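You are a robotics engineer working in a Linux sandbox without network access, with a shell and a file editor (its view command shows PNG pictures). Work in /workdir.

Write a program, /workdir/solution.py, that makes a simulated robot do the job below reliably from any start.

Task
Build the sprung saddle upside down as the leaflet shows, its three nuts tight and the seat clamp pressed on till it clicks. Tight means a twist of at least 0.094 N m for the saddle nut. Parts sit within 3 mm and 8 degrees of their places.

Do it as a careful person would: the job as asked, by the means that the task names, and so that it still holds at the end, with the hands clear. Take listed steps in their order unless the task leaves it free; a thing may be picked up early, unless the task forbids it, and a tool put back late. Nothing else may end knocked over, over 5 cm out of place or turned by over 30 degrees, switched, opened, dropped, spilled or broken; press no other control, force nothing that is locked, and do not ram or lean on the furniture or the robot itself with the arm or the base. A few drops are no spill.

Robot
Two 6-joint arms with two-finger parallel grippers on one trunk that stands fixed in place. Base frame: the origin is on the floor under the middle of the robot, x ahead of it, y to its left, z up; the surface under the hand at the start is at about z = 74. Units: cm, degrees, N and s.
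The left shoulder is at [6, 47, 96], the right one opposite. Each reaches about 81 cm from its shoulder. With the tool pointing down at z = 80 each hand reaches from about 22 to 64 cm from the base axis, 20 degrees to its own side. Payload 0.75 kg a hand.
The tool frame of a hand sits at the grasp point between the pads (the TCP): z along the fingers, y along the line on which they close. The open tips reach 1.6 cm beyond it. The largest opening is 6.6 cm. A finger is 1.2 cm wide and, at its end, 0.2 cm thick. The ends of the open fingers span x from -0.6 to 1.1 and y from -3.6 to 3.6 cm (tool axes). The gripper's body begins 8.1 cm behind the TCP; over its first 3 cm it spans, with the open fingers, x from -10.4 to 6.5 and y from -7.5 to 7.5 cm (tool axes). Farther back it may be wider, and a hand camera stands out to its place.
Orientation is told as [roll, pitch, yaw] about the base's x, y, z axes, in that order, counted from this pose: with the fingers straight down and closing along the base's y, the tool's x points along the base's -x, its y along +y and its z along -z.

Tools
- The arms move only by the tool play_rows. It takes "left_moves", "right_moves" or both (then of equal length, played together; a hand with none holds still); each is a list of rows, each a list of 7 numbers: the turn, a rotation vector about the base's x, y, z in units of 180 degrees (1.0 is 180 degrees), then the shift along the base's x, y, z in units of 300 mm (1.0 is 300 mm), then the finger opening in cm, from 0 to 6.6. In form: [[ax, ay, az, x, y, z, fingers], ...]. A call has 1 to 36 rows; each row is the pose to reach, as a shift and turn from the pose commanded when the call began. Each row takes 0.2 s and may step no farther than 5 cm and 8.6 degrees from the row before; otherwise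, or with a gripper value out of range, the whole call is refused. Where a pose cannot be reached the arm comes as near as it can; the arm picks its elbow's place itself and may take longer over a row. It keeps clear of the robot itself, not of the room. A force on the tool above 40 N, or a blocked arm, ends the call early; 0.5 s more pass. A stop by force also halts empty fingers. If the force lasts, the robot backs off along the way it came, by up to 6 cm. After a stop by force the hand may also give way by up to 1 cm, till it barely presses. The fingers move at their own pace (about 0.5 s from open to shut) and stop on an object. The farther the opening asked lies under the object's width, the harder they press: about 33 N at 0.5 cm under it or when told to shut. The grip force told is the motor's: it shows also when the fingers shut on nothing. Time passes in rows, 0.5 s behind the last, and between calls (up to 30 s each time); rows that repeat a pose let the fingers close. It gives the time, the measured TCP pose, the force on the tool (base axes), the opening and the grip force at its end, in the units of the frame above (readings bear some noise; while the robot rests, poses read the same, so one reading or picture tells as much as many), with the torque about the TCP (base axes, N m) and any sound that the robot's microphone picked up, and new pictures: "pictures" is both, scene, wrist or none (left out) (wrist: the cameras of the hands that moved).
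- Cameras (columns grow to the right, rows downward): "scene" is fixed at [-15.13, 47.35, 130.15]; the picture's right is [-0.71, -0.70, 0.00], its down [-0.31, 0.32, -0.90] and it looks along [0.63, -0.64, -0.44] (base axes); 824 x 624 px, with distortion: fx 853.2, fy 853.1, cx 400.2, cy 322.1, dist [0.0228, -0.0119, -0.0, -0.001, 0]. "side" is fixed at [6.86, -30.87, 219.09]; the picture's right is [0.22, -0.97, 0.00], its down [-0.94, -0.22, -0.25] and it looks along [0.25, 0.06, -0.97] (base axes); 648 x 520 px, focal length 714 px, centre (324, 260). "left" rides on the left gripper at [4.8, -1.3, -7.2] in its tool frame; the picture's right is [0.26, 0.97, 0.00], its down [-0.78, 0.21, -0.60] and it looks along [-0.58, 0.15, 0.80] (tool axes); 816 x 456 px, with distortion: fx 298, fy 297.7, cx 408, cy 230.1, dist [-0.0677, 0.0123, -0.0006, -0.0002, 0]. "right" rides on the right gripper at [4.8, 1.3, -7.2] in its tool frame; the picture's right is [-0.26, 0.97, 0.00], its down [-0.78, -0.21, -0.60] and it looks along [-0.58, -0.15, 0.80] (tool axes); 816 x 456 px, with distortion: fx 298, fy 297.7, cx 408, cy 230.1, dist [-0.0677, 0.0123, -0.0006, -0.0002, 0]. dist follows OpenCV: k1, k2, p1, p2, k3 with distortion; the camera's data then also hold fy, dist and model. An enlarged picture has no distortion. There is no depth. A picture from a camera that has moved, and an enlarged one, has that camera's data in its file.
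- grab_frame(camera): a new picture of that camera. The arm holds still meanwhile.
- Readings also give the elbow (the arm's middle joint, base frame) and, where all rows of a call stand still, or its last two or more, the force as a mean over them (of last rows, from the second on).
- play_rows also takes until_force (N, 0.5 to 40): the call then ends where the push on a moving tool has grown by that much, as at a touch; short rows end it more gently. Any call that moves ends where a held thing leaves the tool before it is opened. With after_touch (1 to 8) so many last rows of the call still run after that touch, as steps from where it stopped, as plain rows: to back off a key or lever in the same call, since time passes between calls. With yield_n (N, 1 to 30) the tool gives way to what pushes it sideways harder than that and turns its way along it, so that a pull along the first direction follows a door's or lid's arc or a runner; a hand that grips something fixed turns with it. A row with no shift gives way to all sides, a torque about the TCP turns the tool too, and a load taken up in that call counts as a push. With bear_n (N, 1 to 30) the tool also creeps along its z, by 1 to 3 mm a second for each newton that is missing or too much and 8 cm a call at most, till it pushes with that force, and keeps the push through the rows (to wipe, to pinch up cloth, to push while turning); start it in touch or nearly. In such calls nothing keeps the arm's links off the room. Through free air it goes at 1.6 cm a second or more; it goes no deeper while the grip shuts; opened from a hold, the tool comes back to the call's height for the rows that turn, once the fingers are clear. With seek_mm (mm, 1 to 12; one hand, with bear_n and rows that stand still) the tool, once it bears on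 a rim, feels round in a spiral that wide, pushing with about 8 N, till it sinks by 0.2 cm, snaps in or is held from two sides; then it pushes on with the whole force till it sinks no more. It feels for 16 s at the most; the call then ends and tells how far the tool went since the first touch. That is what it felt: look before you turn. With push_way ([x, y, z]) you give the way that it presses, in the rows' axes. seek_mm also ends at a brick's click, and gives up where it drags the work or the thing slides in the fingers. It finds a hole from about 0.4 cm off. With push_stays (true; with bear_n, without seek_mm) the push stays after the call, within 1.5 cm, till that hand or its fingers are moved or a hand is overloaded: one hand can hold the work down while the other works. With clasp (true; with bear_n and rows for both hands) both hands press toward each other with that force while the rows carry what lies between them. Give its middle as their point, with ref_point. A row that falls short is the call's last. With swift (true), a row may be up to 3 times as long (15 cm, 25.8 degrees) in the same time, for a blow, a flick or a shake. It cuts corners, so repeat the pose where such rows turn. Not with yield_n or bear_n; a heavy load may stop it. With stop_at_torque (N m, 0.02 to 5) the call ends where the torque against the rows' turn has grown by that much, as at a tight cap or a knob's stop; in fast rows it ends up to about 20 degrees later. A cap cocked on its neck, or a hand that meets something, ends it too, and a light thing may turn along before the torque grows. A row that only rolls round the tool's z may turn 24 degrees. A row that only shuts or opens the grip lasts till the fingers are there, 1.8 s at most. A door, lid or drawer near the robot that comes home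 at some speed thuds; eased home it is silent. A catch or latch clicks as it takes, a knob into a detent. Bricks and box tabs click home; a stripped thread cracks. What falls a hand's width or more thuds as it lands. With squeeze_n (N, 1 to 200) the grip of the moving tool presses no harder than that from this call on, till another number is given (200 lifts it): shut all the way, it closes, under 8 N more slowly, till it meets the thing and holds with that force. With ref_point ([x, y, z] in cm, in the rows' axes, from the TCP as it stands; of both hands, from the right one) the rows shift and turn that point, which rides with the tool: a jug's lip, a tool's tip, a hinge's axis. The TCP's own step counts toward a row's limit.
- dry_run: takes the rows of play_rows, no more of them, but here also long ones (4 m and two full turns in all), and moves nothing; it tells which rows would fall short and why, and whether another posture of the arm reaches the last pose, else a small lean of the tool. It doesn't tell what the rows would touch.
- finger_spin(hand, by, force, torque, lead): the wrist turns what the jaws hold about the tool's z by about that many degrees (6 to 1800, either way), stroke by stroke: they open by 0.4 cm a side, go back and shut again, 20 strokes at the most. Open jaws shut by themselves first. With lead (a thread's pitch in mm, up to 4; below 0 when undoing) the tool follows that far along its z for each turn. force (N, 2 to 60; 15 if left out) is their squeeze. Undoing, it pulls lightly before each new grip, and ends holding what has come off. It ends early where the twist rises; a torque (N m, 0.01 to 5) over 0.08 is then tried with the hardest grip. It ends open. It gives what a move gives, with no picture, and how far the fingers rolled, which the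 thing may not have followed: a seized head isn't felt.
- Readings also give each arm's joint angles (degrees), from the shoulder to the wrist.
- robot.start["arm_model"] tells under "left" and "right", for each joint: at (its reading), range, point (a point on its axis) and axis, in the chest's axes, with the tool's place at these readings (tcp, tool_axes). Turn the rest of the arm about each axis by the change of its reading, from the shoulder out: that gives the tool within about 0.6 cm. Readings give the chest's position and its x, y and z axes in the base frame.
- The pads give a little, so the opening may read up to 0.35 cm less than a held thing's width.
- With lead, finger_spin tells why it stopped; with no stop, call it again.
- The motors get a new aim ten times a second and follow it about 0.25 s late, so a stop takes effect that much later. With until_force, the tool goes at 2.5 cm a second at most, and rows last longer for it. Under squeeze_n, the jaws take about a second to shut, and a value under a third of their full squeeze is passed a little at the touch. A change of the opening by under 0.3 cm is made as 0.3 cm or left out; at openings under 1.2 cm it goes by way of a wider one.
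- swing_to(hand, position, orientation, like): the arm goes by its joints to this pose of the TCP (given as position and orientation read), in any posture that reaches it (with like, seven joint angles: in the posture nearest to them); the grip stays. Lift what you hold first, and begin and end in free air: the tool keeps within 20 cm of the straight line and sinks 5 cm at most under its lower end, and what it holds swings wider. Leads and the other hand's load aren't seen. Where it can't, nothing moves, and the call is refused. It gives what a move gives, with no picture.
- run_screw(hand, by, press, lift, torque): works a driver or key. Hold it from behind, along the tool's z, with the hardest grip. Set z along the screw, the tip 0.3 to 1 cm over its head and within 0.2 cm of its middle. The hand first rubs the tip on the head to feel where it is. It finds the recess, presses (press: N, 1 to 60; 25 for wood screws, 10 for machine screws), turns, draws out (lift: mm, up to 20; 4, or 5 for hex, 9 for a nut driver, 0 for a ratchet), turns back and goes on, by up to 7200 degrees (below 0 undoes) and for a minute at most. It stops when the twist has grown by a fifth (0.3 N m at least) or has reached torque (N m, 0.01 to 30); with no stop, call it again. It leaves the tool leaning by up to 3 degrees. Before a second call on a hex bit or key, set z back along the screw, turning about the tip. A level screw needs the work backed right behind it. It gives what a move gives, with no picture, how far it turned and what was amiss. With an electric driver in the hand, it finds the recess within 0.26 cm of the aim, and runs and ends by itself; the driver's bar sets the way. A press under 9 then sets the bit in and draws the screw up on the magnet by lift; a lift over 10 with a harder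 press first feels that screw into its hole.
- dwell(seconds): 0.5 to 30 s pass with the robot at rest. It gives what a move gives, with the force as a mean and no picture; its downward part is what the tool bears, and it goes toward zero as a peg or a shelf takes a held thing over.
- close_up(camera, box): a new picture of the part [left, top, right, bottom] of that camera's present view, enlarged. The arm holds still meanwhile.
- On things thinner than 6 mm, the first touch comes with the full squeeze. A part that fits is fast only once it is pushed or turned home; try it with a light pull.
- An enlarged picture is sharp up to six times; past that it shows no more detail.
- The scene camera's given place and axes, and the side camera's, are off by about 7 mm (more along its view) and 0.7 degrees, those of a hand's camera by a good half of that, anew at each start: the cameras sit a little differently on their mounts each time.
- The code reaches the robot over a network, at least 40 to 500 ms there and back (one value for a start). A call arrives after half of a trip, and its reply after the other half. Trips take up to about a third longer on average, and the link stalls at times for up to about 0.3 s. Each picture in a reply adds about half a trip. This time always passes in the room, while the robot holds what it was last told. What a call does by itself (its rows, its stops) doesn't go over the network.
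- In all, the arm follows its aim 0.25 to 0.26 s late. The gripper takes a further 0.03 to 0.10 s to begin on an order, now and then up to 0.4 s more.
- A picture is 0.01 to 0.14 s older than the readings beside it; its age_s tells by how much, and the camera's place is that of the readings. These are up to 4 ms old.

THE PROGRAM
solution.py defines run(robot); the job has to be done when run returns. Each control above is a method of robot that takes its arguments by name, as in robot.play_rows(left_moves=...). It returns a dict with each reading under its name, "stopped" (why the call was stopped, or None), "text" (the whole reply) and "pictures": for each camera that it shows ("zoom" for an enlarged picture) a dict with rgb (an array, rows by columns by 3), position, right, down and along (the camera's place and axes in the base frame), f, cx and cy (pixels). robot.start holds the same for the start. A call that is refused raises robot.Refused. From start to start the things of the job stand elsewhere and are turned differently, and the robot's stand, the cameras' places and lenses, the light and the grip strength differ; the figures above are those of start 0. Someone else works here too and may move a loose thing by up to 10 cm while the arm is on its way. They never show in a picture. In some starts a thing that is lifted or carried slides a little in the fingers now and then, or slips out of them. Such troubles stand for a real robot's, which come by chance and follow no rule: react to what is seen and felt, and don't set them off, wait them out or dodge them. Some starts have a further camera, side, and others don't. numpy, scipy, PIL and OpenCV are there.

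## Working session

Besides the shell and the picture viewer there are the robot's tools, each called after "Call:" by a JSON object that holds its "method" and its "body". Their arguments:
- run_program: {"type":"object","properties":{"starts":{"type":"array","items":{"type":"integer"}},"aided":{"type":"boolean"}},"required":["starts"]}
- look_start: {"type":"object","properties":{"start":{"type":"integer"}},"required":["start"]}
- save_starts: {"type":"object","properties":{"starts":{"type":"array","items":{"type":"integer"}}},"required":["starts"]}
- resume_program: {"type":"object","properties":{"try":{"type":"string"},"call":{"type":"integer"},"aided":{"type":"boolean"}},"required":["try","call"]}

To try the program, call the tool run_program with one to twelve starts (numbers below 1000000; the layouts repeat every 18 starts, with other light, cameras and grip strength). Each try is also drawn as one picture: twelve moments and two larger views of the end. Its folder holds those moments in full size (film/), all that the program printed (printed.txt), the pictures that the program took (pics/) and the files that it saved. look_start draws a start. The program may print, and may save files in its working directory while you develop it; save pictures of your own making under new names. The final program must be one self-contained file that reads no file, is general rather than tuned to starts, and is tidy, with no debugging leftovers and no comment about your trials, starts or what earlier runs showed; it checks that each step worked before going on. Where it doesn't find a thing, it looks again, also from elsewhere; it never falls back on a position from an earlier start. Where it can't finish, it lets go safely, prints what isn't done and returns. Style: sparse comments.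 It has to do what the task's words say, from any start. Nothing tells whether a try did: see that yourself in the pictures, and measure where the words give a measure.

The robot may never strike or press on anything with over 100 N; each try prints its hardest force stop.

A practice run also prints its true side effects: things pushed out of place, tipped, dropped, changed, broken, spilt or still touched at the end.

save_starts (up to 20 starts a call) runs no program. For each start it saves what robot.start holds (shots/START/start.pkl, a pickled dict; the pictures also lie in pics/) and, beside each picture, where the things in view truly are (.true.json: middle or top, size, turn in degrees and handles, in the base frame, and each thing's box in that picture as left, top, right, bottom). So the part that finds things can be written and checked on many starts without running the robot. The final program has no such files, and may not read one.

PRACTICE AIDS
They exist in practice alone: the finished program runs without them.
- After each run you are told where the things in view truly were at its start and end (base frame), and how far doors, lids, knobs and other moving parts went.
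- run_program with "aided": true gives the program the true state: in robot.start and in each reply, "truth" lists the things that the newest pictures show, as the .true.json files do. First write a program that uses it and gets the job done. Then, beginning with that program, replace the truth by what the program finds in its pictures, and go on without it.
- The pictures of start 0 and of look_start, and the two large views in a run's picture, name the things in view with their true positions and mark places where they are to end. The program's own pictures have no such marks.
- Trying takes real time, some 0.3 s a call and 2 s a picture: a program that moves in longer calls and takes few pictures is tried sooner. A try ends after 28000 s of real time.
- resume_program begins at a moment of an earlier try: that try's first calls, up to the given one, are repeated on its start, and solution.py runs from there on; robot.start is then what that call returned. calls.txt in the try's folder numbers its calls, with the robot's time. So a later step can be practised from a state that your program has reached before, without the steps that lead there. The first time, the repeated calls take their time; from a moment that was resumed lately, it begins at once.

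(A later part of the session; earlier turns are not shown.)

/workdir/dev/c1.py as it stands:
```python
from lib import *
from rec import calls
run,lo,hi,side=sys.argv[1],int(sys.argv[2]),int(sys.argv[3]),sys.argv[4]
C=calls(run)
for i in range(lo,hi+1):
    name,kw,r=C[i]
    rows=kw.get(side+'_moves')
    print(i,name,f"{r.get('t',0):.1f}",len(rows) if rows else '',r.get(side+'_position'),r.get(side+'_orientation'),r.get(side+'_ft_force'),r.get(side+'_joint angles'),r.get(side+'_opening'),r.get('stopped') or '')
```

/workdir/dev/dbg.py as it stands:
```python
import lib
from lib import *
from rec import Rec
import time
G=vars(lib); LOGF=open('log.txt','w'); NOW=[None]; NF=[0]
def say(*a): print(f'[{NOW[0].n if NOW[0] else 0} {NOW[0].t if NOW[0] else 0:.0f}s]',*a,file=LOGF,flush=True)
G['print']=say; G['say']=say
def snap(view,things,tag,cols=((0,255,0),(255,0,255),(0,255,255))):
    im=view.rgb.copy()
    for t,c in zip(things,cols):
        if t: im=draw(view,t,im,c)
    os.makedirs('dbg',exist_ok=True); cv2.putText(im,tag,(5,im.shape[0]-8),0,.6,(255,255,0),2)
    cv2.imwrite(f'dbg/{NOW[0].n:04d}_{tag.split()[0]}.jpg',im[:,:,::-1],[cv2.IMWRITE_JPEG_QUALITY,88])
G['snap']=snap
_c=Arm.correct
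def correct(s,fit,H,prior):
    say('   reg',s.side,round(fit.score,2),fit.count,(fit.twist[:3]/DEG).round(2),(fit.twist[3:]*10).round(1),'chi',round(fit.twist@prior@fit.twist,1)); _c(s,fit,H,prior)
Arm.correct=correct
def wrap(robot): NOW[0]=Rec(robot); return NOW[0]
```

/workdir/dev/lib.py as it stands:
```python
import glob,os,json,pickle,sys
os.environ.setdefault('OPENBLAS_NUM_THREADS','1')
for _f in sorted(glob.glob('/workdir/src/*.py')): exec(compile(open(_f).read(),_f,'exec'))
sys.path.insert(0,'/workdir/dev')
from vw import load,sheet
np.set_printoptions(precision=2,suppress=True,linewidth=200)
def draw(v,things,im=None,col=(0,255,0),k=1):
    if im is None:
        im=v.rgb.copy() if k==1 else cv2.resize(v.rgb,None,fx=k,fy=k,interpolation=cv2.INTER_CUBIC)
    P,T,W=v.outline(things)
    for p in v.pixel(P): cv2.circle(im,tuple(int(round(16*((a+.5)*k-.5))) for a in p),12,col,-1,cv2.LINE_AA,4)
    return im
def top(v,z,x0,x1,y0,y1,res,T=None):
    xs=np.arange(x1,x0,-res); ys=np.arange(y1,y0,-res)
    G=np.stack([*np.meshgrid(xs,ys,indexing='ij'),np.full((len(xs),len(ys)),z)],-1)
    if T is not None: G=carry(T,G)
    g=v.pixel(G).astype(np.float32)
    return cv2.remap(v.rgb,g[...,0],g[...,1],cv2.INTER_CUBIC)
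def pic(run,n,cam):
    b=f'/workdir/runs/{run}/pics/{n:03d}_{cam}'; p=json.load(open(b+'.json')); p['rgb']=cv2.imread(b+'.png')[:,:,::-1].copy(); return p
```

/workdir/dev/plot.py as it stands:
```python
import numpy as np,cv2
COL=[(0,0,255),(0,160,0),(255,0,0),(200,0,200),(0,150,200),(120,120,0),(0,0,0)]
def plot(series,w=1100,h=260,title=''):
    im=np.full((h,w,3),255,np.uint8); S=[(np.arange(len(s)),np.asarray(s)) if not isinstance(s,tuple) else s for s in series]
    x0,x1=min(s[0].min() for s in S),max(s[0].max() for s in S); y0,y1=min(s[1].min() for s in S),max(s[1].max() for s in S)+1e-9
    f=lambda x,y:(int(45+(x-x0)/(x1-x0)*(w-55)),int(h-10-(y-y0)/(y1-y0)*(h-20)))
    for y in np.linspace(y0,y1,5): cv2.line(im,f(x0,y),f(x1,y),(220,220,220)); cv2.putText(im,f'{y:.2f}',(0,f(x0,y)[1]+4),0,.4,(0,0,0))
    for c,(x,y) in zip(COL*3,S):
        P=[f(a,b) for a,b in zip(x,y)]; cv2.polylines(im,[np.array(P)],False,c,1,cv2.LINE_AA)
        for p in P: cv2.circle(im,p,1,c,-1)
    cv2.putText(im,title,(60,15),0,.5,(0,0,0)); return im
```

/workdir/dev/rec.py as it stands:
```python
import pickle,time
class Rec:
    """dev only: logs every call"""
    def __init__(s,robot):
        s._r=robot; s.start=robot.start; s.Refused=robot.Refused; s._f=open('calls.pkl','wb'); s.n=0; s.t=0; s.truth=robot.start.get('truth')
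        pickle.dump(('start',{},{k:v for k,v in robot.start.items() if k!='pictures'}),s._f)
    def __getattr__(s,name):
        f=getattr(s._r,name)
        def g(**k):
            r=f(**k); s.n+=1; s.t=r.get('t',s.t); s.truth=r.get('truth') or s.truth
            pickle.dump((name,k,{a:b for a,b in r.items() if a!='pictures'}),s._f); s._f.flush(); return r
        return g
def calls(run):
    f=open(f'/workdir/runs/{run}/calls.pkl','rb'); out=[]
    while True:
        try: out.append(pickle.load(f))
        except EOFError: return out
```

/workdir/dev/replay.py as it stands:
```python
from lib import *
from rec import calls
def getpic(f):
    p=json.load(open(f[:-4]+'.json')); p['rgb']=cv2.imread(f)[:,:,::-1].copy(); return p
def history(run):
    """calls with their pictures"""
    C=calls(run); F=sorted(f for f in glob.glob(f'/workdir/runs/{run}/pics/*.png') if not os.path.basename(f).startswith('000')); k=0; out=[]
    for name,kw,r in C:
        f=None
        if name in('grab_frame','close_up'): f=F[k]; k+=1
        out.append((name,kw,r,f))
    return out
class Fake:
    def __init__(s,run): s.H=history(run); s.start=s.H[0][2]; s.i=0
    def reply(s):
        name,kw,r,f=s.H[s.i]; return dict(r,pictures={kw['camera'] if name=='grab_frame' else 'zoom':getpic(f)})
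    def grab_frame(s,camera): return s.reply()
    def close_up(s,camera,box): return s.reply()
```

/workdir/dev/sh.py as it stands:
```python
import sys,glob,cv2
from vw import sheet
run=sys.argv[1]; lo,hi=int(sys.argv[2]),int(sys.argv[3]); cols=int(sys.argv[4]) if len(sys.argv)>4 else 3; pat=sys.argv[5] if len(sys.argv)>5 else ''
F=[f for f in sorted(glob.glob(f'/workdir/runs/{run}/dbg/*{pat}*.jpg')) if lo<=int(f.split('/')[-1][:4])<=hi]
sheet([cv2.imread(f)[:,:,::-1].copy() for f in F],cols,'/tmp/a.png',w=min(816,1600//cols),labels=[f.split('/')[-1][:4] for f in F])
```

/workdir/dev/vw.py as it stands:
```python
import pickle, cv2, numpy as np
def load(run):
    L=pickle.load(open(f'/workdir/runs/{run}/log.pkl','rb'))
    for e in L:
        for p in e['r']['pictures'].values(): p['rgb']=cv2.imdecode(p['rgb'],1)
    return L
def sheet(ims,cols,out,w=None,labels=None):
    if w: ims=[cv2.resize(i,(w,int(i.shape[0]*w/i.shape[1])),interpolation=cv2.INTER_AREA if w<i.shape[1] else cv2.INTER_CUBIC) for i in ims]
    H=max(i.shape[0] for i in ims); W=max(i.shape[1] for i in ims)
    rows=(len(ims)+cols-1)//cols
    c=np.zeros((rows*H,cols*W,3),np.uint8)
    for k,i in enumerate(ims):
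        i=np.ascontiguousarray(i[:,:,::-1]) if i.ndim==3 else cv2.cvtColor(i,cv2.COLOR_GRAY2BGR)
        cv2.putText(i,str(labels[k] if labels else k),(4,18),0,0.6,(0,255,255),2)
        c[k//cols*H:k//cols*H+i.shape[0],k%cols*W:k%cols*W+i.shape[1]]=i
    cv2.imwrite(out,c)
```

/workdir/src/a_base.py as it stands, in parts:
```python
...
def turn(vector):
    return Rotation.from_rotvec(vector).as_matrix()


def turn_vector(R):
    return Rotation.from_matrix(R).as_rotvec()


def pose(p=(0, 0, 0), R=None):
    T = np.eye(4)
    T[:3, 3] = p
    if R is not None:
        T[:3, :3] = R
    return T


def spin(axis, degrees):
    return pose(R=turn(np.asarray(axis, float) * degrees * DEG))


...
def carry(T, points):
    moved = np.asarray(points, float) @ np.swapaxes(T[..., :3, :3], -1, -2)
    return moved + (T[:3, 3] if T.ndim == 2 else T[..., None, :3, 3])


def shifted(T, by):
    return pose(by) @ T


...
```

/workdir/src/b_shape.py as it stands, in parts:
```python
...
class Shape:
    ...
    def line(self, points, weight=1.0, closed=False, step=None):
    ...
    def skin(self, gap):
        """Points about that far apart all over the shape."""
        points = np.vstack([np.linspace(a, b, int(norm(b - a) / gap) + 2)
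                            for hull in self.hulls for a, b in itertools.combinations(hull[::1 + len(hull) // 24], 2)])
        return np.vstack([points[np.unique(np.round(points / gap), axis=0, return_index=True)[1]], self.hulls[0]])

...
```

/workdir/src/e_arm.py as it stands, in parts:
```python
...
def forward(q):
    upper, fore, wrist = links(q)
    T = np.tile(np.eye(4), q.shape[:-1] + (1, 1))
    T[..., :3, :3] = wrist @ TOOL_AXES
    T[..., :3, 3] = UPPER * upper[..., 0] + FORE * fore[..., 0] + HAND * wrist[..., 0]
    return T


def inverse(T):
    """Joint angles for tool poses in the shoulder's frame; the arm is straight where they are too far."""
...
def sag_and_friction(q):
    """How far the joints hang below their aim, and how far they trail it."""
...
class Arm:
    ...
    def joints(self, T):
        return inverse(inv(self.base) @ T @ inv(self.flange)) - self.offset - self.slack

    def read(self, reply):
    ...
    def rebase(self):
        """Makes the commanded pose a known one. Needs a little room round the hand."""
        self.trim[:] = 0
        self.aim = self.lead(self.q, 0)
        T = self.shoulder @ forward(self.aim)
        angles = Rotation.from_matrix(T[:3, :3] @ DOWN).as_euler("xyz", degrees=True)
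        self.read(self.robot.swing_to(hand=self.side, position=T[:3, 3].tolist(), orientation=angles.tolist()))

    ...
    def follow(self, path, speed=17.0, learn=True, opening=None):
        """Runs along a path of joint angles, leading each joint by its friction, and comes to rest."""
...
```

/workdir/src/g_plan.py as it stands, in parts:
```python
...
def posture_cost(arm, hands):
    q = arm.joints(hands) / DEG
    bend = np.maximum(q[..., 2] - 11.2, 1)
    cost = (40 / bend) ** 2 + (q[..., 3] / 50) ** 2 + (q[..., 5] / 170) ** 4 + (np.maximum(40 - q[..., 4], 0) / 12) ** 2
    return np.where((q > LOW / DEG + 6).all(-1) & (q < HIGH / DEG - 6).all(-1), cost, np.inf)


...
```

```bash
cd /workdir; grep -v ' reg ' runs/016_start0/log.txt | cut -c1-400; python dev/sh.py 016_start0 0 999 4
```

```text
[0 0s] PLAN seat clamp [ -6.1 -15.5  76.3] right 10 14.5 [-12.   -10.    76.62]
[3 444s] sight seat clamp 0.44 [ -6.02 -15.7   76.35] True
[6 451s] at True [-0.33 -0.02  1.08]
[8 454s] shut 2.81 32.9 [-0.03 -0.   -0.02]
[11 456s] grip seat clamp 0.44 [-2.88  1.26 -3.65 -0.17  0.05 -0.63] 2.81
[14 463s] grip seat clamp 0.52 [-2.94 -0.12 -1.06 -0.06 -0.25 -0.08] 2.81
[20 472s] sight seat clamp 0.55 [-12.18 -10.15  76.63] True
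[20 472s] PLAN seat clamp [-12.18 -10.15  76.63] right 0 0.6 goal
[23 480s] sight seat clamp 0.59 [-12.13  -9.99  76.58] True
[25 485s] at True [0.45 0.21 0.02]
[27 488s] shut 2.82 33.2 [ 0.09 -0.1   0.07]
[30 490s] grip seat clamp 0.66 [-0.4   0.92  0.01 -0.7   0.13 -0.26] 2.82
[33 494s] grip seat clamp 0.62 [ 0.1   0.08 -0.05  0.15 -0.01 -0.11] 2.82
[33 494s]    saddle 0.74 413 [ 0.   -0.    0.05  0.09  0.04  0.02]
[34 497s] above True [-0.37 -0.61  4.6  -0.43 -0.61  4.74]
[36 497s] grip seat clamp 0.59 [ 0.07  0.07  0.01 -0.04  0.01  0.11] 2.82
[36 497s]    saddle 0.75 421 [-0.   -0.01  0.01  0.01 -0.03  0.03]
[37 500s] above True [ 0.2  -0.04  2.19  0.14 -0.04  2.29]
[38 501s] CHECKPOINT clamp 38
[39 503s] down [0.1 0.2 3.6 0.  0.2 3.7] 2.82 [3.6, 2.8, -0.7] None  ([44.2, -21.2, 86.1], -90.0, 1) ['stopped', 'text', 't', 'truth', 'pictures']
[40 504s] down [1.  0.6 2.1 1.  0.6 2. ] 2.82 [-0.5, -0.9, 0.4] None  ([44.3, -21.1, 85.9], -89.0, 1) ['stopped', 'text', 't', 'truth', 'pictures']
[41 506s] down [0.9 0.7 1.9 0.9 0.7 1.7] 2.82 [-1.4, -0.7, 0.9] None  ([44.3, -21.1, 85.9], -89.0, 0) ['stopped', 'text', 't', 'truth', 'pictures']
[43 506s] grip seat clamp 0.54 [ 0.19 -0.28  0.05  0.16  0.03 -0.12] 2.82
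[44 509s] bear 5 [2.5 1.4 1.6 2.5 1.4 1. ] 2.82 [-2.3, -0.4, 4.9] [-1.04, -0.29, 7.23]  ([44.4, -21.1, 85.9], -89.0, 0) ['stopped', 'text', 't', 'truth', 'pictures']
[45 512s] bear 10 [3.  1.7 1.5 3.  1.7 0.8] 2.82 [-4.0, -1.6, 10.1] [-2.09, -0.91, 10.71]  ([44.4, -21.0, 85.9], -89.0, 0) ['stopped', 'text', 't', 'truth', 'pictures']
[46 514s] bear 15 [3.5 2.4 1.7 3.5 2.4 0.8] 2.83 [-2.3, -0.5, 15.8] [-2.47, -1.16, 14.81]  ([44.5, -21.0, 85.9], -90.0, 0) ['stopped', 'text', 't', 'truth', 'pictures']
[47 517s] bear 20 [ 5.1  2.9 -0.1  5.1  2.9 -1.4] 2.83 [-4.2, -2.2, 18.8] [-3.09, -1.97, 17.78]  ([44.5, -21.0, 85.9], -90.0, 0) ['stopped', 'text', 't', 'truth', 'pictures']
[48 519s] bear 25 [ 6.6  3.3 -2.   6.6  3.4 -3.5] 2.83 [-7.7, -3.6, 28.1] [-6.33, -3.5, 24.38] heard: snap ([44.6, -20.9, 85.7], -90.0, 0) ['stopped', 'text', 't', 'heard', 'truth', 'pictures']
[49 522s] bear 30 [ 7.   3.6 -2.   6.9  3.6 -3.6] 2.83 [-6.6, -3.9, 29.9] [-6.8, -3.13, 30.66]  ([44.6, -20.9, 85.7], -90.0, 0) ['stopped', 'text', 't', 'truth', 'pictures']
[51 522s] grip seat clamp 0.54 [ 1.    2.56  0.15  1.23  0.04 -3.54] 2.83
[53 526s] off [ 9.5  8.2  2.5  9.4  8.3 -0. ] 4.13 [-1.1, -1.2, 0.3] None  ([44.7, -20.9, 85.8], -90.0, 0) ['stopped', 'text', 't', 'truth', 'pictures']
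[55 526s] sight seat clamp 0.59 [ 0.22  1.13 85.74] False
[55 526s] cpu 2.262637711
```

View /tmp/a.png

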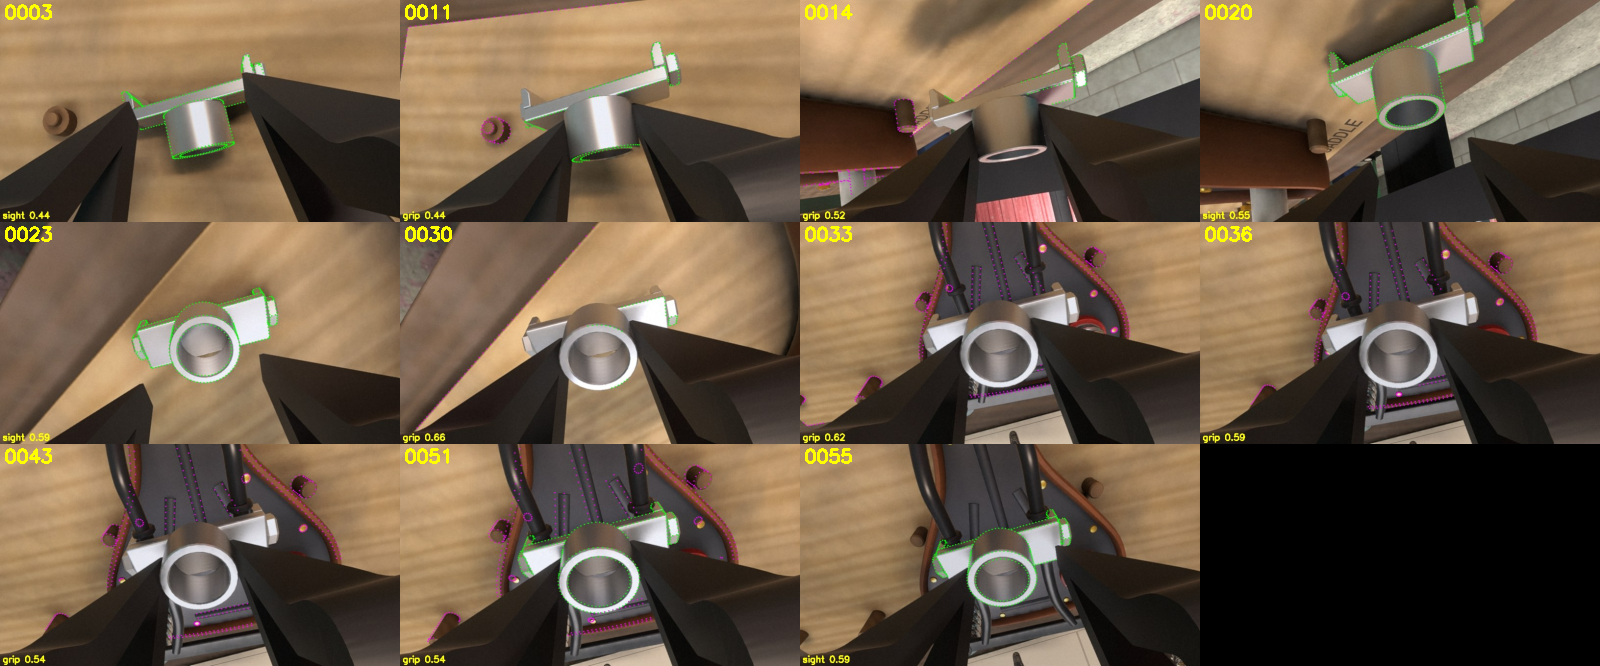

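```bash
cd /workdir; python dev/c1.py 015_start0 152 163 right | cut -c1-190; cat > dev/q1.py <<'E'
from lib import *
from rec import calls
from replay import Fake
class R0:
    def __init__(s,st): s.start=st
def series(run,side):
    C=calls(run); A=Arm(R0(C[0][2]),side); cmd=None; out=[]
    for i,(n,k,r) in enumerate(C):
        if n=='swing_to' and k['hand']==side:
            cmd=pose(k['position'],Rotation.from_euler('xyz',k['orientation'],degrees=True).as_matrix()@DOWN); A.read(r)
        if n=='play_rows' and side+'_moves' in k and cmd is not None:
            rows=np.array(k[side+'_moves']); Ts=np.array([pose(cmd[:3,3]+w[3:6]*30,turn(w[:3]*np.pi)@cmd[:3,:3]) for w in rows]); aims=inverse(inv(A.shoulder)@Ts); cmd=Ts[-1]
            q0=A.q; A.read(r)
            if r['stopped']: break
            if len(rows)>3: out.append((i,q0,A.q,aims,r[side+'_opening']))
    return out
if __name__=='__main__':
  for run in sys.argv[1:]:
    for side in('right','left'):
        rows=[]
        for i,q0,q,aims,op in series(run,side):
            sag,fr=sag_and_friction(q); way=np.sign(aims[-2]-aims[-1]); moved=abs(q-q0)>0.12*DEG
            res=(q-(aims[-2]+sag-way*fr))/DEG
            rows.append((i,way,res,moved&(np.sign(q-q0)==way)))
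        if len(rows)<10: continue
        W,Rs,M=(np.array([r[k] for r in rows]) for k in(1,2,3))
        print(run,side,len(rows))
        for w in(1,-1):
            print('   way',w,'mean',np.array([Rs[M[:,j]&(W[:,j]==w),j].mean() for j in range(6)]),'sd',np.array([Rs[M[:,j]&(W[:,j]==w),j].std() for j in range(6)]),'moved',np.array([M[W[:,j]==w,j].mean() for j in range(6)]))
E
python dev/q1.py 012_start0 012_start11 012_start13 011_start1 011_start3
```

```text
152 play_rows 716.8 4 [50.87, -27.22, 86.56] [-16.8, -5.7, 92.0] [-1.2, 0.5, -0.5] [24.3, 23.3, 0.0, 98.0, -1.9, 41.0, -65.6] 2.42 
153 play_rows 718.6 2 [50.92, -27.27, 86.61] [-16.9, -5.7, 92.0] [-1.5, -1.1, 1.7] [24.2, 23.3, 0.0, 98.0, -1.9, 41.0, -65.7] 1.4 
154 play_rows 720.5 6 [50.77, -27.18, 86.65] [11.6, -13.3, -22.5] [0.3, -0.4, -0.6] [24.5, 23.2, 0.0, 98.0, -2.3, 41.3, 47.1] 0.0 stopped in row 6 (right hand): the held thing left the tool;
155 play_rows 722.0 2 [50.83, -27.27, 86.65] [11.6, -13.4, -22.6] [1.8, 0.5, -0.6] [24.4, 23.2, 0.0, 98.0, -2.4, 41.3, 47.2] 2.4 
156 play_rows 723.9 5 [50.89, -27.2, 86.64] [-16.6, -7.0, 86.6] [4.2, 0.7, 2.0] [24.5, 23.2, 0.0, 98.1, -2.8, 40.8, -59.2] 2.4 
157 grab_frame 0.0  None None None None None 
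158 close_up 0.0  None None None None None 
159 play_rows 726.5 4 [50.9, -27.27, 86.36] [-16.3, -7.2, 85.8] [0.1, 0.7, 0.1] [24.4, 23.5, 0.0, 98.1, -2.6, 40.7, -58.7] 2.4 
160 play_rows 728.2 4 [50.9, -27.27, 86.38] [-16.3, -7.2, 85.9] [3.3, 1.1, -0.7] [24.4, 23.5, 0.0, 98.1, -2.6, 40.7, -58.8] 2.4 
161 play_rows 729.8 4 [50.86, -27.26, 86.38] [-16.2, -7.1, 86.0] [1.5, 0.1, -0.6] [24.4, 23.5, 0.0, 98.1, -2.6, 40.9, -58.9] 2.4 
162 play_rows 731.5 4 [50.92, -27.24, 86.48] [-16.3, -7.3, 86.1] [2.3, 1.7, 0.2] [24.3, 23.4, 0.0, 98.0, -2.2, 40.8, -59.3] 2.4 
163 play_rows 733.8 2 [50.9, -27.25, 86.47] [-16.3, -7.3, 86.1] [0.6, -0.3, -0.3] [24.3, 23.4, 0.0, 98.1, -2.2, 40.8, -59.3] 0.0 
012_start0 right 123
   way 1 mean [ 0.04 -0.21 -0.    0.11  0.03  0.02] sd [0.08 0.37 0.18 0.16 0.13 0.21] moved [0.19 0.67 0.69 0.52 0.72 0.5 ]
   way -1 mean [-0.06  0.01 -0.04 -0.11  0.06 -0.15] sd [0.12 0.14 0.15 0.18 0.16 0.19] moved [0.27 0.5  0.55 0.5  0.84 0.57]
012_start0 left 21
   way 1 mean [-0.03 -0.18 -0.12  0.2   0.15  0.08] sd [0.08 0.11 0.18 0.13 0.16 0.21] moved [0.5  0.67 0.57 0.73 0.73 0.7 ]
   way -1 mean [-0.05  0.25 -0.02 -0.08 -0.13 -0.09] sd [0.1  0.18 0.32 0.11 0.14 0.11] moved [0.44 0.58 0.71 0.7  1.   0.36]
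012_start11 right 141
   way 1 mean [-0.04 -0.24 -0.12 -0.33 -0.01 -0.27] sd [0.12 0.38 0.37 0.68 0.38 0.43] moved [0.3  0.64 0.7  0.61 0.67 0.63]
   way -1 mean [ 0.04  0.01 -0.08  0.22  0.2  -0.  ] sd [0.16 0.29 0.52 0.5  0.48 0.35] moved [0.45 0.48 0.64 0.67 0.82 0.6 ]
012_start11 left 42
   way 1 mean [ 0.04 -0.15 -0.1   0.03  0.02  0.15] sd [0.14 0.19 0.31 0.15 0.24 0.13] moved [0.5  0.86 0.76 0.61 0.94 0.47]
   way -1 mean [ 0.02  0.06 -0.1  -0.12  0.06  0.03] sd [0.08 0.4  0.4  0.13 0.26 0.16] moved [0.48 0.71 0.8  0.78 0.92 0.55]
012_start13 right 23
   way 1 mean [-0.01 -0.21 -0.13  0.01  0.01 -0.02] sd [0.09 0.19 0.26 0.2  0.23 0.23] moved [0.4  0.81 0.91 0.89 0.88 0.89]
   way -1 mean [ 0.02  0.21  0.05 -0.14 -0.04  0.17] sd [0.16 0.15 0.12 0.14 0.14 0.18] moved [0.42 1.   0.6  0.69 0.8  0.77]
012_start13 left 34
   way 1 mean [-0.17 -0.1  -0.08  0.02 -0.05 -0.04] sd [0.2  0.25 0.28 0.16 0.18 0.19] moved [0.42 0.79 0.75 0.67 0.75 0.8 ]
   way -1 mean [-0.15  0.13 -0.05 -0.04  0.05 -0.04] sd [0.15 0.23 0.23 0.16 0.29 0.2 ] moved [0.47 0.69 0.67 0.75 0.9  0.79]
011_start1 right 58
   way 1 mean [ 0.   -0.03 -0.06  0.15 -0.04  0.07] sd [0.09 0.14 0.13 0.13 0.16 0.14] moved [0.35 0.82 0.76 0.44 0.81 0.73]
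   way -1 mean [ 0.02  0.26 -0.03 -0.08  0.21 -0.16] sd [0.11 0.08 0.16 0.08 0.16 0.2 ] moved [0.42 0.55 0.71 0.65 0.95 0.5 ]
011_start1 left 48
   way 1 mean [-0.04 -0.26  0.19  0.01 -0.02  0.06] sd [0.06 0.18 0.29 0.29 0.15 0.18] moved [0.39 0.68 0.87 0.77 0.81 0.62]
   way -1 mean [-0.02  0.2  -0.   -0.14 -0.12 -0.07] sd [0.08 0.13 0.18 0.12 0.2  0.27] moved [0.32 0.76 0.48 0.54 0.84 0.7 ]
011_start3 left 13
   way 1 mean [ 0.07 -0.12  0.04  0.2  -0.12 -0.18] sd [0.14 0.12 0.29 0.08 0.22 0.16] moved [0.83 1.   0.83 1.   1.   0.62]
   way -1 mean [-0.05 -0.05  0.02 -0.04  0.03  0.1 ] sd [0.07 0.22 0.13 0.15 0.2  0.25] moved [0.6  1.   0.86 0.86 1.   1.  ]
```

```bash
cd /workdir; cat > dev/q2.py <<'E'
from q1 import *
from plot import *
run,side=sys.argv[1:3]; H=130; im=np.full((6*H,1500,3),255,np.uint8); S=series(run,side)
for n,(i,q0,q,aims,op) in enumerate(S):
    sag,fr=sag_and_friction(q); way=np.sign(aims[-2]-aims[-1]); moved=(abs(q-q0)>0.12*DEG)&(np.sign(q-q0)==way)
    res=(q-(aims[-2]+sag-way*fr))/DEG; x=int(20+n*1460/len(S))
    for j in range(6):
        cv2.line(im,(0,j*H+H//2),(1500,j*H+H//2),(200,200,200)); cv2.line(im,(0,j*H),(1500,j*H),(0,0,0))
        cv2.circle(im,(x,int(j*H+H/2-np.clip(res[j],-1.3,1.3)*50)),4,(0,0,255) if way[j]>0 else (255,0,0),-1 if moved[j] else 1)
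    if n%8==0: cv2.putText(im,str(i),(x-10,12),0,.4,(0,0,0))
cv2.imwrite('/tmp/a.png',im)
E
python dev/q2.py 012_start11 right
```

```text
(no output)
```

View /tmp/a.png

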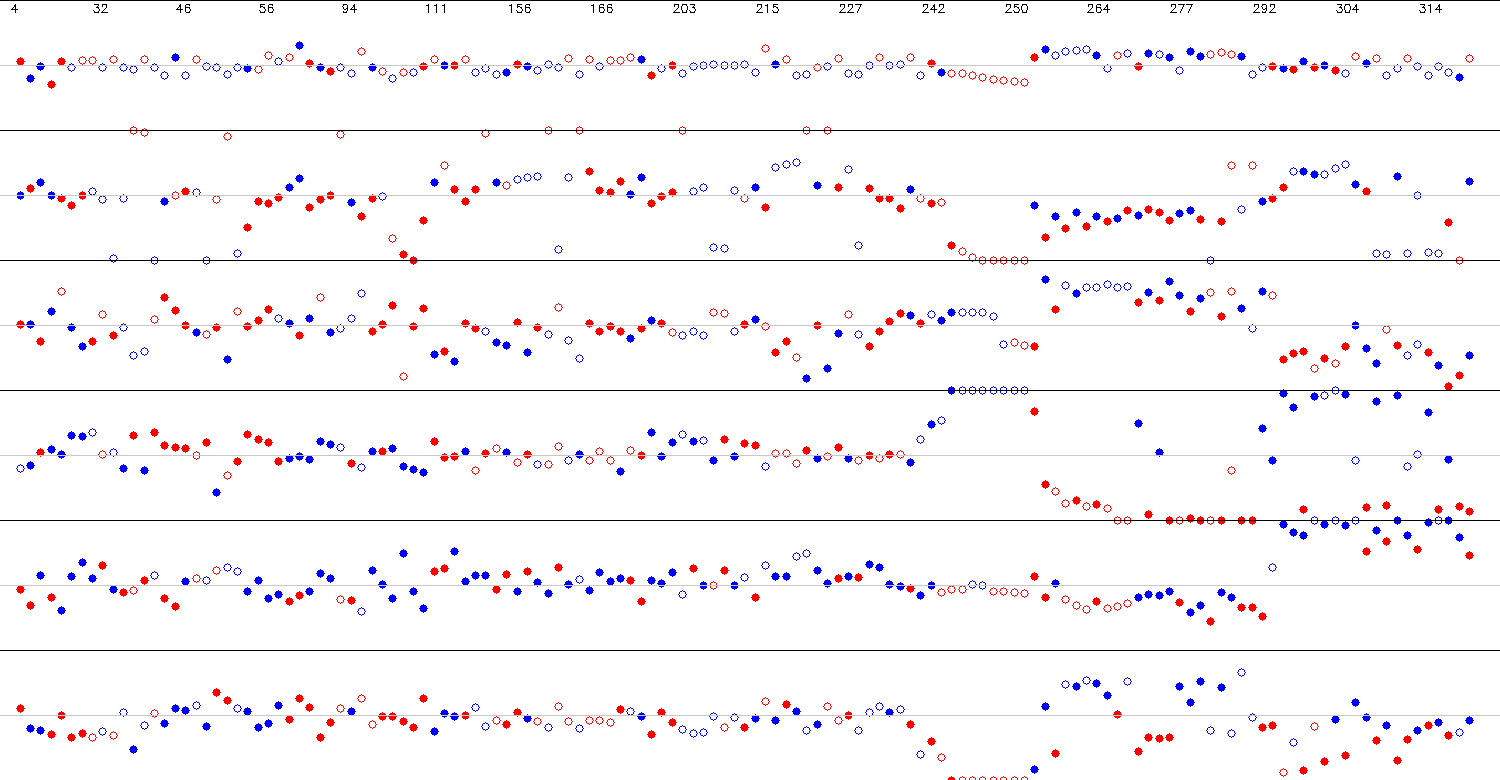

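```bash
cd /workdir; awk -F'[[ ]' '$2>=234 && $2<=280' runs/012_start11/log.txt | grep -v ' reg '; python dev/c1.py 012_start11 241 253 right | cut -c1-170;  python dev/sh.py 012_start11 236 260 3
```

```text
[234 404s] grip spring 0.57 [-0.01 -0.17 -0.02  0.04  0.02 -0.02] 3.47
[238 410s] seat 0.55 [ 0.36 -0.66  0.   -0.16  0.24  0.29]
[238 410s] PLAN spacer [-17.1  -4.8  75. ] right 4 11.2 goal
[241 415s] sight spacer 0.64 [-17.07  -4.79  75.05] True
[251 429s] at False [0.57 0.93 4.17]
[253 432s] shut 1.94 12.4 [-0.27  1.16  0.24]
[256 435s] grip spacer 0.1 [ 0.53  1.14  1.76 -0.25  0.45  0.45] 1.94
[259 442s] grip spacer 0.58 [-2.93  0.39  0.19 -0.76  1.09  0.77] 1.94
[259 442s]    saddle 0.63 657 [ 0.   -0.02  0.12 -0.82 -0.17  0.04]
[267 457s] above False [ 1.4  -1.44  2.95]
[269 457s] grip spacer 0.76 [-1.44 -1.26 -0.64  0.36  0.28 -1.03] 1.94
[269 457s]    saddle 0.67 608 [-0.    0.   -0.05 -0.13  0.04  0.01]
[270 459s] above True [ 0.16 -0.04  3.53]
[271 462s] in 0.8 [ 0.36  0.23 -3.05] [1.2, 5.2, -0.2]
[272 464s] in 2.5 [ 1.33 -1.49 -2.24] [1.6, -0.1, -0.4]
[273 466s] in 4.4 [ 1.29 -1.14 -1.32] [2.0, 5.1, -2.0]
[275 466s] grip spacer 0.64 [ 0.38  0.46  0.39  0.18  0.01 -0.23] 1.9
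[279 470s] seat 0.71 [-0.05 -0.37  0.    1.31 -0.55 -0.36]
[280 473s] CHECKPOINT five 280
[280 473s] PLAN rail frame [ -0.9  -24.03  75.5 ] right 2 1.8 goal
241 close_up 0.0  None None None None None 
242 play_rows 418.1 6 [29.48, -16.59, 76.54] [1.8, -42.1, -1.0] [-0.7, -3.1, -0.4] [71.4, 29.9, 0.0, 127.5, -83.6, 39.2, 147.2] 3.16 
243 play_rows 419.7 4 [29.68, -16.57, 76.57] [1.8, -42.2, -1.1] [0.7, -1.6, -0.1] [71.1, 30.0, 0.0, 127.3, -83.7, 39.3, 147.0] 3.16 
244 play_rows 421.3 5 [29.7, -16.55, 75.82] [1.7, -42.3, -0.9] [-1.6, -3.5, 3.3] [71.1, 31.5, 0.0, 127.0, -85.3, 39.3, 148.9] 3.16 
245 play_rows 422.6 4 [29.71, -16.5, 75.83] [1.8, -42.4, -0.9] [-0.7, -3.7, 3.3] [71.2, 31.5, 0.0, 126.9, -85.3, 39.3, 148.9] 3.16 
246 play_rows 423.7 4 [29.72, -16.48, 75.83] [1.8, -42.4, -1.0] [-0.6, -2.7, 2.5] [71.2, 31.5, 0.0, 126.9, -85.3, 39.3, 148.9] 3.16 
247 play_rows 425.0 4 [29.72, -16.45, 75.83] [1.9, -42.4, -1.0] [-1.1, -2.5, 3.2] [71.2, 31.5, 0.0, 126.8, -85.3, 39.3, 148.9] 3.16 
248 play_rows 426.2 4 [29.74, -16.4, 75.81] [1.9, -42.4, -1.0] [-1.0, -3.1, 2.0] [71.2, 31.5, 0.0, 126.8, -85.3, 39.3, 148.9] 3.16 
249 play_rows 427.2 4 [29.74, -16.38, 75.81] [1.9, -42.4, -1.0] [-1.2, -1.6, 3.1] [71.2, 31.6, 0.0, 126.8, -85.3, 39.3, 148.9] 3.16 
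250 play_rows 428.2 4 [29.74, -16.37, 75.8] [1.9, -42.4, -1.0] [0.1, -2.3, 1.6] [71.2, 31.6, 0.0, 126.7, -85.3, 39.3, 148.9] 3.16 
251 play_rows 429.3 4 [29.74, -16.35, 75.8] [1.9, -42.4, -1.0] [-0.8, -1.6, 1.8] [71.2, 31.6, 0.0, 126.7, -85.3, 39.3, 148.9] 3.16 
252 play_rows 431.1 2 [29.72, -16.25, 75.83] [2.4, -42.5, -1.3] [0.9, -0.3, 2.3] [71.3, 31.6, 0.0, 126.7, -85.7, 39.3, 149.5] 1.94 
253 play_rows 432.5 3 [29.71, -16.25, 75.82] [2.4, -42.5, -1.2] [-0.2, -1.0, 1.8] [71.3, 31.6, 0.0, 126.7, -85.7, 39.3, 149.5] 1.94 
```

View /tmp/a.png

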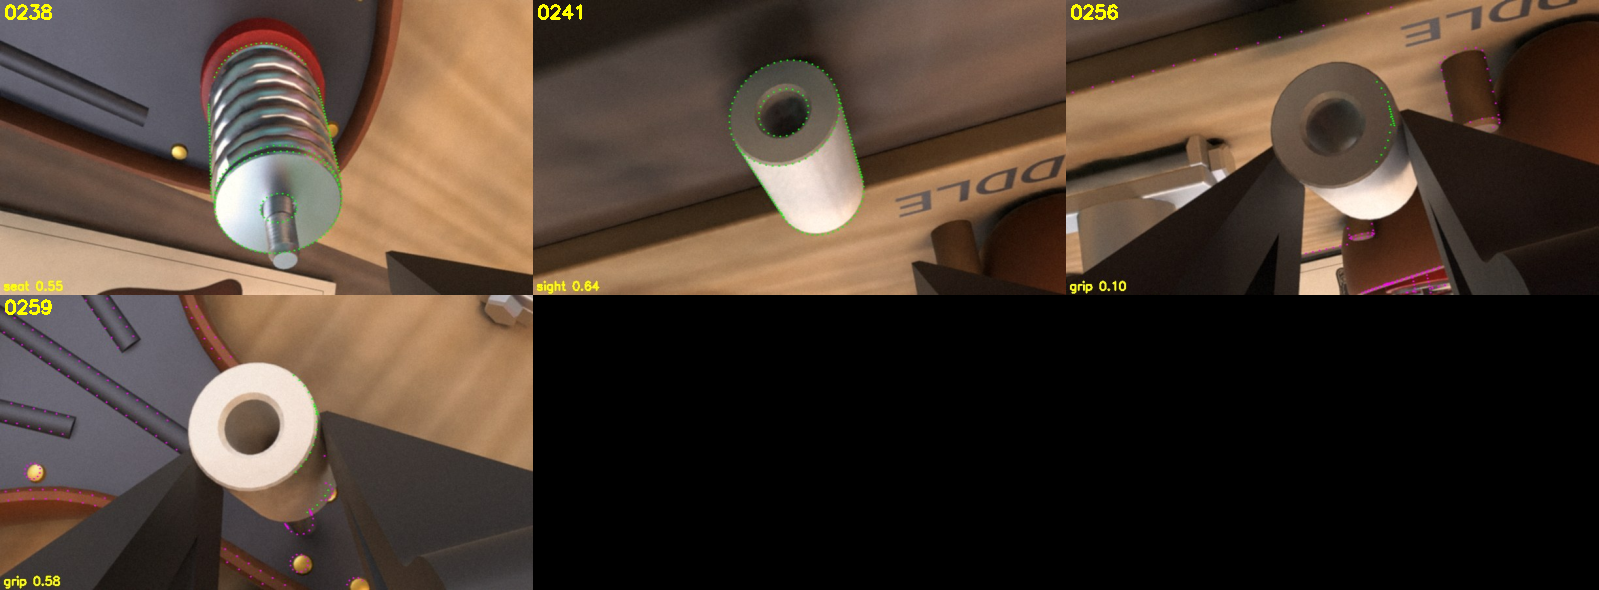

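```bash
cd /workdir; python - <<'E'
import sys,glob; sys.path.insert(0,'dev')
from rec import calls
C=calls('012_start11')
for i in (243,244,245,246,249): print(i,C[i][2]['text'].split('chest axes')[1].partition('\n')[2],[k for k in C[i][2] if not k.startswith(('left','right','chest'))])
seen={}
for d in sorted(glob.glob('runs/0*_start*/calls.pkl')):
    run=d.split('/')[1]
    for i,(n,k,r) in enumerate(calls(run)):
        if 'chest axes' in r.get('text','') and i:
            x=r['text'].split('chest axes')[1].partition('\n')[2].strip()
            if x and not x.startswith(('fingers rolled','truth','picture')): seen.setdefault(x[:45],[]).append((run,i,x[:330]))
for k,v in seen.items(): print(len(v),v[0])
E
```

```text
243  ['stopped', 'text', 't']
244  ['stopped', 'text', 't']
245  ['stopped', 'text', 't']
246  ['stopped', 'text', 't']
249  ['stopped', 'text', 't']
1 ('011_start3', 55, 'heard: thud\nstopped in row 11 (right hand): the held thing left the tool; the commanded pose is now the measured one')
1 ('014_start0', 56, 'stopped in row 14 (right hand): the torque grew by the amount asked; the commanded pose is now the measured one')
1 ('014_start0', 68, 'stopped in row 1 (right hand): the held thing left the tool; the commanded pose is now the measured one')
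1 ('015_start0', 154, 'stopped in row 6 (right hand): the held thing left the tool; the commanded pose is now the measured one')
1 ('016_start0', 48, 'heard: snap')
```

```bash
cd /workdir; cat > solution.py <<'E'
import sys,traceback; sys.path.insert(0,'/workdir/dev')
from dbg import *
def run(robot):
    robot=wrap(robot); arm=Arm(robot,'right'); arm.rebase()
    def dry(T,tag):
        q=inverse(inv(arm.shoulder)@T); q0=inverse(inv(arm.shoulder)@shifted(T,8*Z))
        aims=np.vstack([np.linspace(arm.aim,q0,5)[1:],np.linspace(q0,q,5)[1:]])
        origin,*poses=arm.shoulder@forward(np.vstack([arm.aim,aims]))
        rows=[np.r_[turn_vector(P[:3,:3]@origin[:3,:3].T)/np.pi,(P-origin)[:3,3]/30,3].tolist() for P in poses]
        try: r=robot.dry_run(right_moves=rows); say(tag,(q/DEG).round(0),{k:v for k,v in r.items() if k not in('text','pictures')},r['text'][:400])
        except Exception as e: say(tag,'EXC',e)
    R=Rotation.from_euler('xyz',[1.7,-42.3,-0.9],degrees=True).as_matrix()@DOWN
    for x,z in((29.7,76.5),(29.7,75.4),(29.7,74.5),(28,75.4),(26,75.4),(32,75.4)):
        dry(pose((x,-16.5,z),R),f'{x} {z}')
    for x in (26,24,22,20,18): dry(pose((x,-16.5,76),DOWN),f'down {x}')
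    for x in (26,24,22,20): dry(pose((x,-16.5,76))@spin(Z,90)@pose(R=DOWN),f'down90 {x}')
E
```

```text
(no output)
```

Call:
{"method": "run_program", "body": {"starts": [11]}}

```text
start 11: the program ran to its end; ended at 6 s after 16 calls; force stops 0; side effects: none; picture: runs/017_start11/film.png
truly, at the start (base frame, cm): spring cushion middle [53.0, 16.5, 75.3], turned -90.0 degrees; coil spring middle [58.2, 22.9, 76.5], turned 77.0 degrees; saddle washer middle [46.0, 17.0, 75.8], turned -90.0 degrees; spring cushion middle [52.2, 3.9, 75.3], turned 2.0 degrees; coil spring middle [59.7, 10.2, 77.4], turned 31.0 degrees; saddle washer middle [46.0, 11.5, 75.8], turned -90.0 degrees; nose spacer middle [32.4, -16.8, 75.0], turned 90.0 degrees; rail frame middle [47.6, -44.1, 75.2], turned -7.0 degrees; saddle nut middle [39.0, 17.0, 76.0], turned -90.0 degrees; saddle nut middle [39.0, 11.5, 76.0], turned -90.0 degrees; saddle nut middle [39.0, 6.0, 76.0], turned -90.0 degrees; seat clamp middle [39.5, -24.5, 76.6], turned -90.0 degrees; saddle top middle [49.1, -11.0, 80.5], turned -90.0 degrees; saddle board middle [49.5, -12.0, 76.4], turned -90.0 degrees
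truly, at the end (base frame, cm): spring cushion middle [53.0, 16.5, 75.3], turned -90.0 degrees; coil spring middle [58.2, 22.9, 76.5], turned 77.0 degrees; saddle washer middle [46.0, 17.0, 75.8], turned -90.0 degrees; spring cushion middle [52.2, 3.9, 75.3], turned 2.0 degrees; coil spring middle [59.7, 10.2, 77.4], turned 31.0 degrees; saddle washer middle [46.0, 11.5, 75.8], turned -90.0 degrees; nose spacer middle [32.4, -16.8, 75.0], turned 90.0 degrees; rail frame middle [47.6, -44.1, 75.2], turned -7.0 degrees; saddle nut middle [39.0, 17.0, 76.0], turned -90.0 degrees; saddle nut middle [39.0, 11.5, 76.0], turned -90.0 degrees; saddle nut middle [39.0, 6.0, 76.0], turned -90.0 degrees; seat clamp middle [39.5, -24.5, 76.6], turned -90.0 degrees; saddle top middle [49.1, -11.0, 80.5], turned -90.0 degrees; saddle board middle [49.5, -12.0, 76.4], turned -90.0 degrees
```

```bash
cd /workdir; cat runs/017_start11/log.txt | cut -c1-700
```

```text
[2 1s] 29.7 76.5 [ 71.  30. 127. -84.  39. 147.] {'stopped': None, 'every row is in reach': ''} every row is in reach
[3 1s] 29.7 75.4 [ 71.  32. 127. -86.  39. 150.] {'stopped': None, 'right hand would fall short': "row 8 (row 8: the arm would meet the robot's body; short by 0.6 cm and 0.0 degrees; another posture of the arm reaches the last pose)"} right hand would fall short: row 8 (row 8: the arm would meet the robot's body; short by 0.6 cm and 0.0 degrees; another posture of the arm reaches the last pose)
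[4 1s] 29.7 74.5 [ 71.  34. 126. -87.  39. 152.] {'stopped': None, 'right hand would fall short': "row 8 (row 8: the arm would meet the robot's body; short by 1.6 cm and 0.0 degrees; another posture of the arm reaches the last pose)"} right hand would fall short: row 8 (row 8: the arm would meet the robot's body; short by 1.6 cm and 0.0 degrees; another posture of the arm reaches the last pose)
[5 1s] 28 75.4 [ 74.  32. 128. -84.  40. 151.] {'stopped': None, 'right hand would fall short': "row 8 (row 8: the arm would meet the robot's body; short by 2.2 cm and 0.0 degrees; no clear posture reaches the last pose from here; it does with the tool turned by [-8.0, 11.0, -7.0] degrees about the base axes)"} right hand would fall short: row 8 (row 8: the arm would meet the robot's body; short by 2.2 cm and 0.0 degrees; no clear posture reaches the last pose from here; it does with the tool turned by [-8.0, 11.0, -7.0] degrees about the base axes)
[6 1s] 26 75.4 [ 78.  32. 129. -82.  41. 152.] {'stopped': None, 'right hand would fall short': "row 5, 6, 7, 8 (row 5: the arm would meet the robot's body; short by 0.8 cm and 0.0 degrees; no clear posture reaches the last pose from here; it does with the tool turned by [0.0, 30.0, 1.0] degrees about the base axes)"} right hand would fall short: row 5, 6, 7, 8 (row 5: the arm would meet the robot's body; short by 0.8 cm and 0.0 degrees; no clear posture reaches the last pose from here; it does with the tool turned by [0.0, 30.0, 1.0] degrees about the base axes)
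[7 1s] 32 75.4 [ 67.  33. 125. -88.  38. 148.] {'stopped': None, 'every row is in reach': ''} every row is in reach
[8 1s] down 26 [ 57.  27. 117.   0.  36.  57.] {'stopped': None, 'every row is in reach': ''} every row is in reach
[9 1s] down 24 [ 59.  25. 120.   0.  35.  59.] {'stopped': None, 'every row is in reach': ''} every row is in reach
[10 1s] down 22 [ 62.  24. 122.   0.  34.  62.] {'stopped': None, 'right hand would fall short': "row 8 (row 8: the arm would meet the robot's body; short by 0.7 cm and 0.0 degrees; no clear posture reaches the last pose from here; it does with the tool turned by [-11.0, 11.0, 0.0] degrees about the base axes)"} right hand would fall short: row 8 (row 8: the arm would meet the robot's body; short by 0.7 cm and 0.0 degrees; no clear posture reaches the last pose from here; it does with the tool turned by [-11.0, 11.0, 0.0] degrees about the base axes)
[11 1s] down 20 [ 65.  23. 124.   0.  33.  65.] {'stopped': None, 'right hand would fall short': "row 7, 8 (row 7: the arm would meet the robot's body; short by 1.5 cm and 0.0 degrees; no clear posture reaches the last pose from here; it does with the tool turned by [0.0, 15.0, 0.0] degrees about the base axes)"} right hand would fall short: row 7, 8 (row 7: the arm would meet the robot's body; short by 1.5 cm and 0.0 degrees; no clear posture reaches the last pose from here; it does with the tool turned by [0.0, 15.0, 0.0] degrees about the base axes)
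[12 1s] down 18 [ 69.  22. 126.   0.  32.  69.] {'stopped': None, 'right hand would fall short': "row 4, 5, 6, 7, 8 (row 4: the arm would meet the robot's body; short by 1.2 cm and 0.0 degrees; no clear posture reaches the last pose from here)"} right hand would fall short: row 4, 5, 6, 7, 8 (row 4: the arm would meet the robot's body; short by 1.2 cm and 0.0 degrees; no clear posture reaches the last pose from here)
[13 1s] down90 26 [ 57.  27. 117.   0.  36. -33.] {'stopped': None, 'every row is in reach': ''} every row is in reach
[14 1s] down90 24 [ 59.  25. 120.   0.  35. -31.] {'stopped': None, 'every row is in reach': ''} every row is in reach
[15 1s] down90 22 [ 62.  24. 122.   0.  34. -28.] {'stopped': None, 'right hand would fall short': "row 5, 6, 7, 8 (row 5: the arm would meet the robot's body; short by 1.2 cm and 0.0 degrees; no clear posture reaches the last pose from here; it does with the tool turned by [-21.0, 21.0, 0.0] degrees about the base axes)"} right hand would fall short: row 5, 6, 7, 8 (row 5: the arm would meet the robot's body; short by 1.2 cm and 0.0 degrees; no clear posture reaches the last pose from here; it does with the tool turned by [-21.0, 21.0, 0.0] degrees about the base axes)
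[16 1s] down90 20 [ 65.  23. 124.   0.  33. -25.] {'stopped': None, 'right hand would fall short': "row 4, 5, 6, 7, 8 (row 4: the arm would meet the robot's body; short by 1.9 cm and 7.0 degrees; no clear posture reaches the last pose from here)"} right hand would fall short: row 4, 5, 6, 7, 8 (row 4: the arm would meet the robot's body; short by 1.9 cm and 7.0 degrees; no clear posture reaches the last pose from here)
```

```bash
cd /workdir; cat > solution.py <<'E'
import sys,traceback; sys.path.insert(0,'/workdir/dev')
from dbg import *
def run(robot):
    rng=np.random.default_rng(1); out=[]
    arms=[Arm(robot,s) for s in('left','right')]
    for arm in arms:
        arm.rebase(); arm.follow([inverse(inv(arm.shoulder)@pose((28,48*arm.sign,106),DOWN))])
    for arm in arms:
        n=0
        while n<450:
            a=rng.uniform(0,360); lean=rng.uniform(-60,60)
            T=pose((rng.uniform(20,36),arm.sign*rng.uniform(-22,45),rng.uniform(75,81)))@spin(Z,a)@spin(Y,lean)@pose(R=DOWN)
            if posture_cost(arm,T)>10 or carry(T,BODY.skin(2.0))[:,0].min()>23: continue
            n+=1; q=arm.joints(T); q0=arm.joints(shifted(T,[6,0,10]))
            aims=np.vstack([np.linspace(arm.aim,q0,5)[1:],np.linspace(q0,q,4)[1:]])
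            origin,*poses=arm.shoulder@forward(np.vstack([arm.aim,aims]))
            rows=[np.r_[turn_vector(P[:3,:3]@origin[:3,:3].T)/np.pi,(P-origin)[:3,3]/30,4].tolist() for P in poses]
            try: out.append((arm.side,T,robot.dry_run(**{arm.side+'_moves':rows})['text']))
            except Exception as e: out.append((arm.side,T,'EXC '+str(e)))
    pickle.dump(out,open('dry.pkl','wb'))
E
```

```text
(no output)
```

Call:
{"method": "run_program", "body": {"starts": [4]}}

```text
start 4: the program ran to its end; ended at 216 s after 904 calls; force stops 0; side effects: none; picture: runs/018_start4/film.png
truly, at the start (base frame, cm): spring cushion middle [52.5, 14.2, 75.3], turned 118.0 degrees; coil spring middle [32.0, 23.9, 76.5], turned -108.0 degrees; saddle washer middle [36.0, 12.0, 75.8], turned -90.0 degrees; spring cushion middle [40.4, -1.8, 75.3], turned -21.0 degrees; coil spring middle [50.7, 5.2, 77.4], turned 113.0 degrees; saddle washer middle [36.0, 6.5, 75.8], turned -90.0 degrees; nose spacer middle [22.6, 6.4, 75.0], turned 93.0 degrees; rail frame middle [39.4, -49.5, 75.3], turned -93.0 degrees; saddle nut middle [29.0, 12.0, 76.0], turned -90.0 degrees; saddle nut middle [29.0, 6.5, 76.0], turned -90.0 degrees; saddle nut middle [29.0, 1.0, 76.0], turned -90.0 degrees; seat clamp middle [29.8, -34.9, 76.3], turned -144.0 degrees; saddle top middle [39.1, -16.0, 80.5], turned -90.0 degrees; saddle board middle [39.5, -17.0, 76.4], turned -90.0 degrees; saddle leaflet middle [69.2, -11.3, 87.3], turned -95.0 degrees
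truly, at the end (base frame, cm): spring cushion middle [52.5, 14.2, 75.3], turned 118.0 degrees; coil spring middle [32.0, 23.9, 76.5], turned -108.0 degrees; saddle washer middle [36.0, 12.0, 75.8], turned -90.0 degrees; spring cushion middle [40.4, -1.8, 75.3], turned -21.0 degrees; coil spring middle [50.7, 5.2, 77.4], turned 113.0 degrees; saddle washer middle [36.0, 6.5, 75.8], turned -90.0 degrees; nose spacer middle [22.6, 6.4, 75.0], turned 93.0 degrees; rail frame middle [39.4, -49.5, 75.3], turned -93.0 degrees; saddle nut middle [29.0, 12.0, 76.0], turned -90.0 degrees; saddle nut middle [29.0, 6.5, 76.0], turned -90.0 degrees; saddle nut middle [29.0, 1.0, 76.0], turned -90.0 degrees; seat clamp middle [29.8, -34.9, 76.3], turned -144.0 degrees
```

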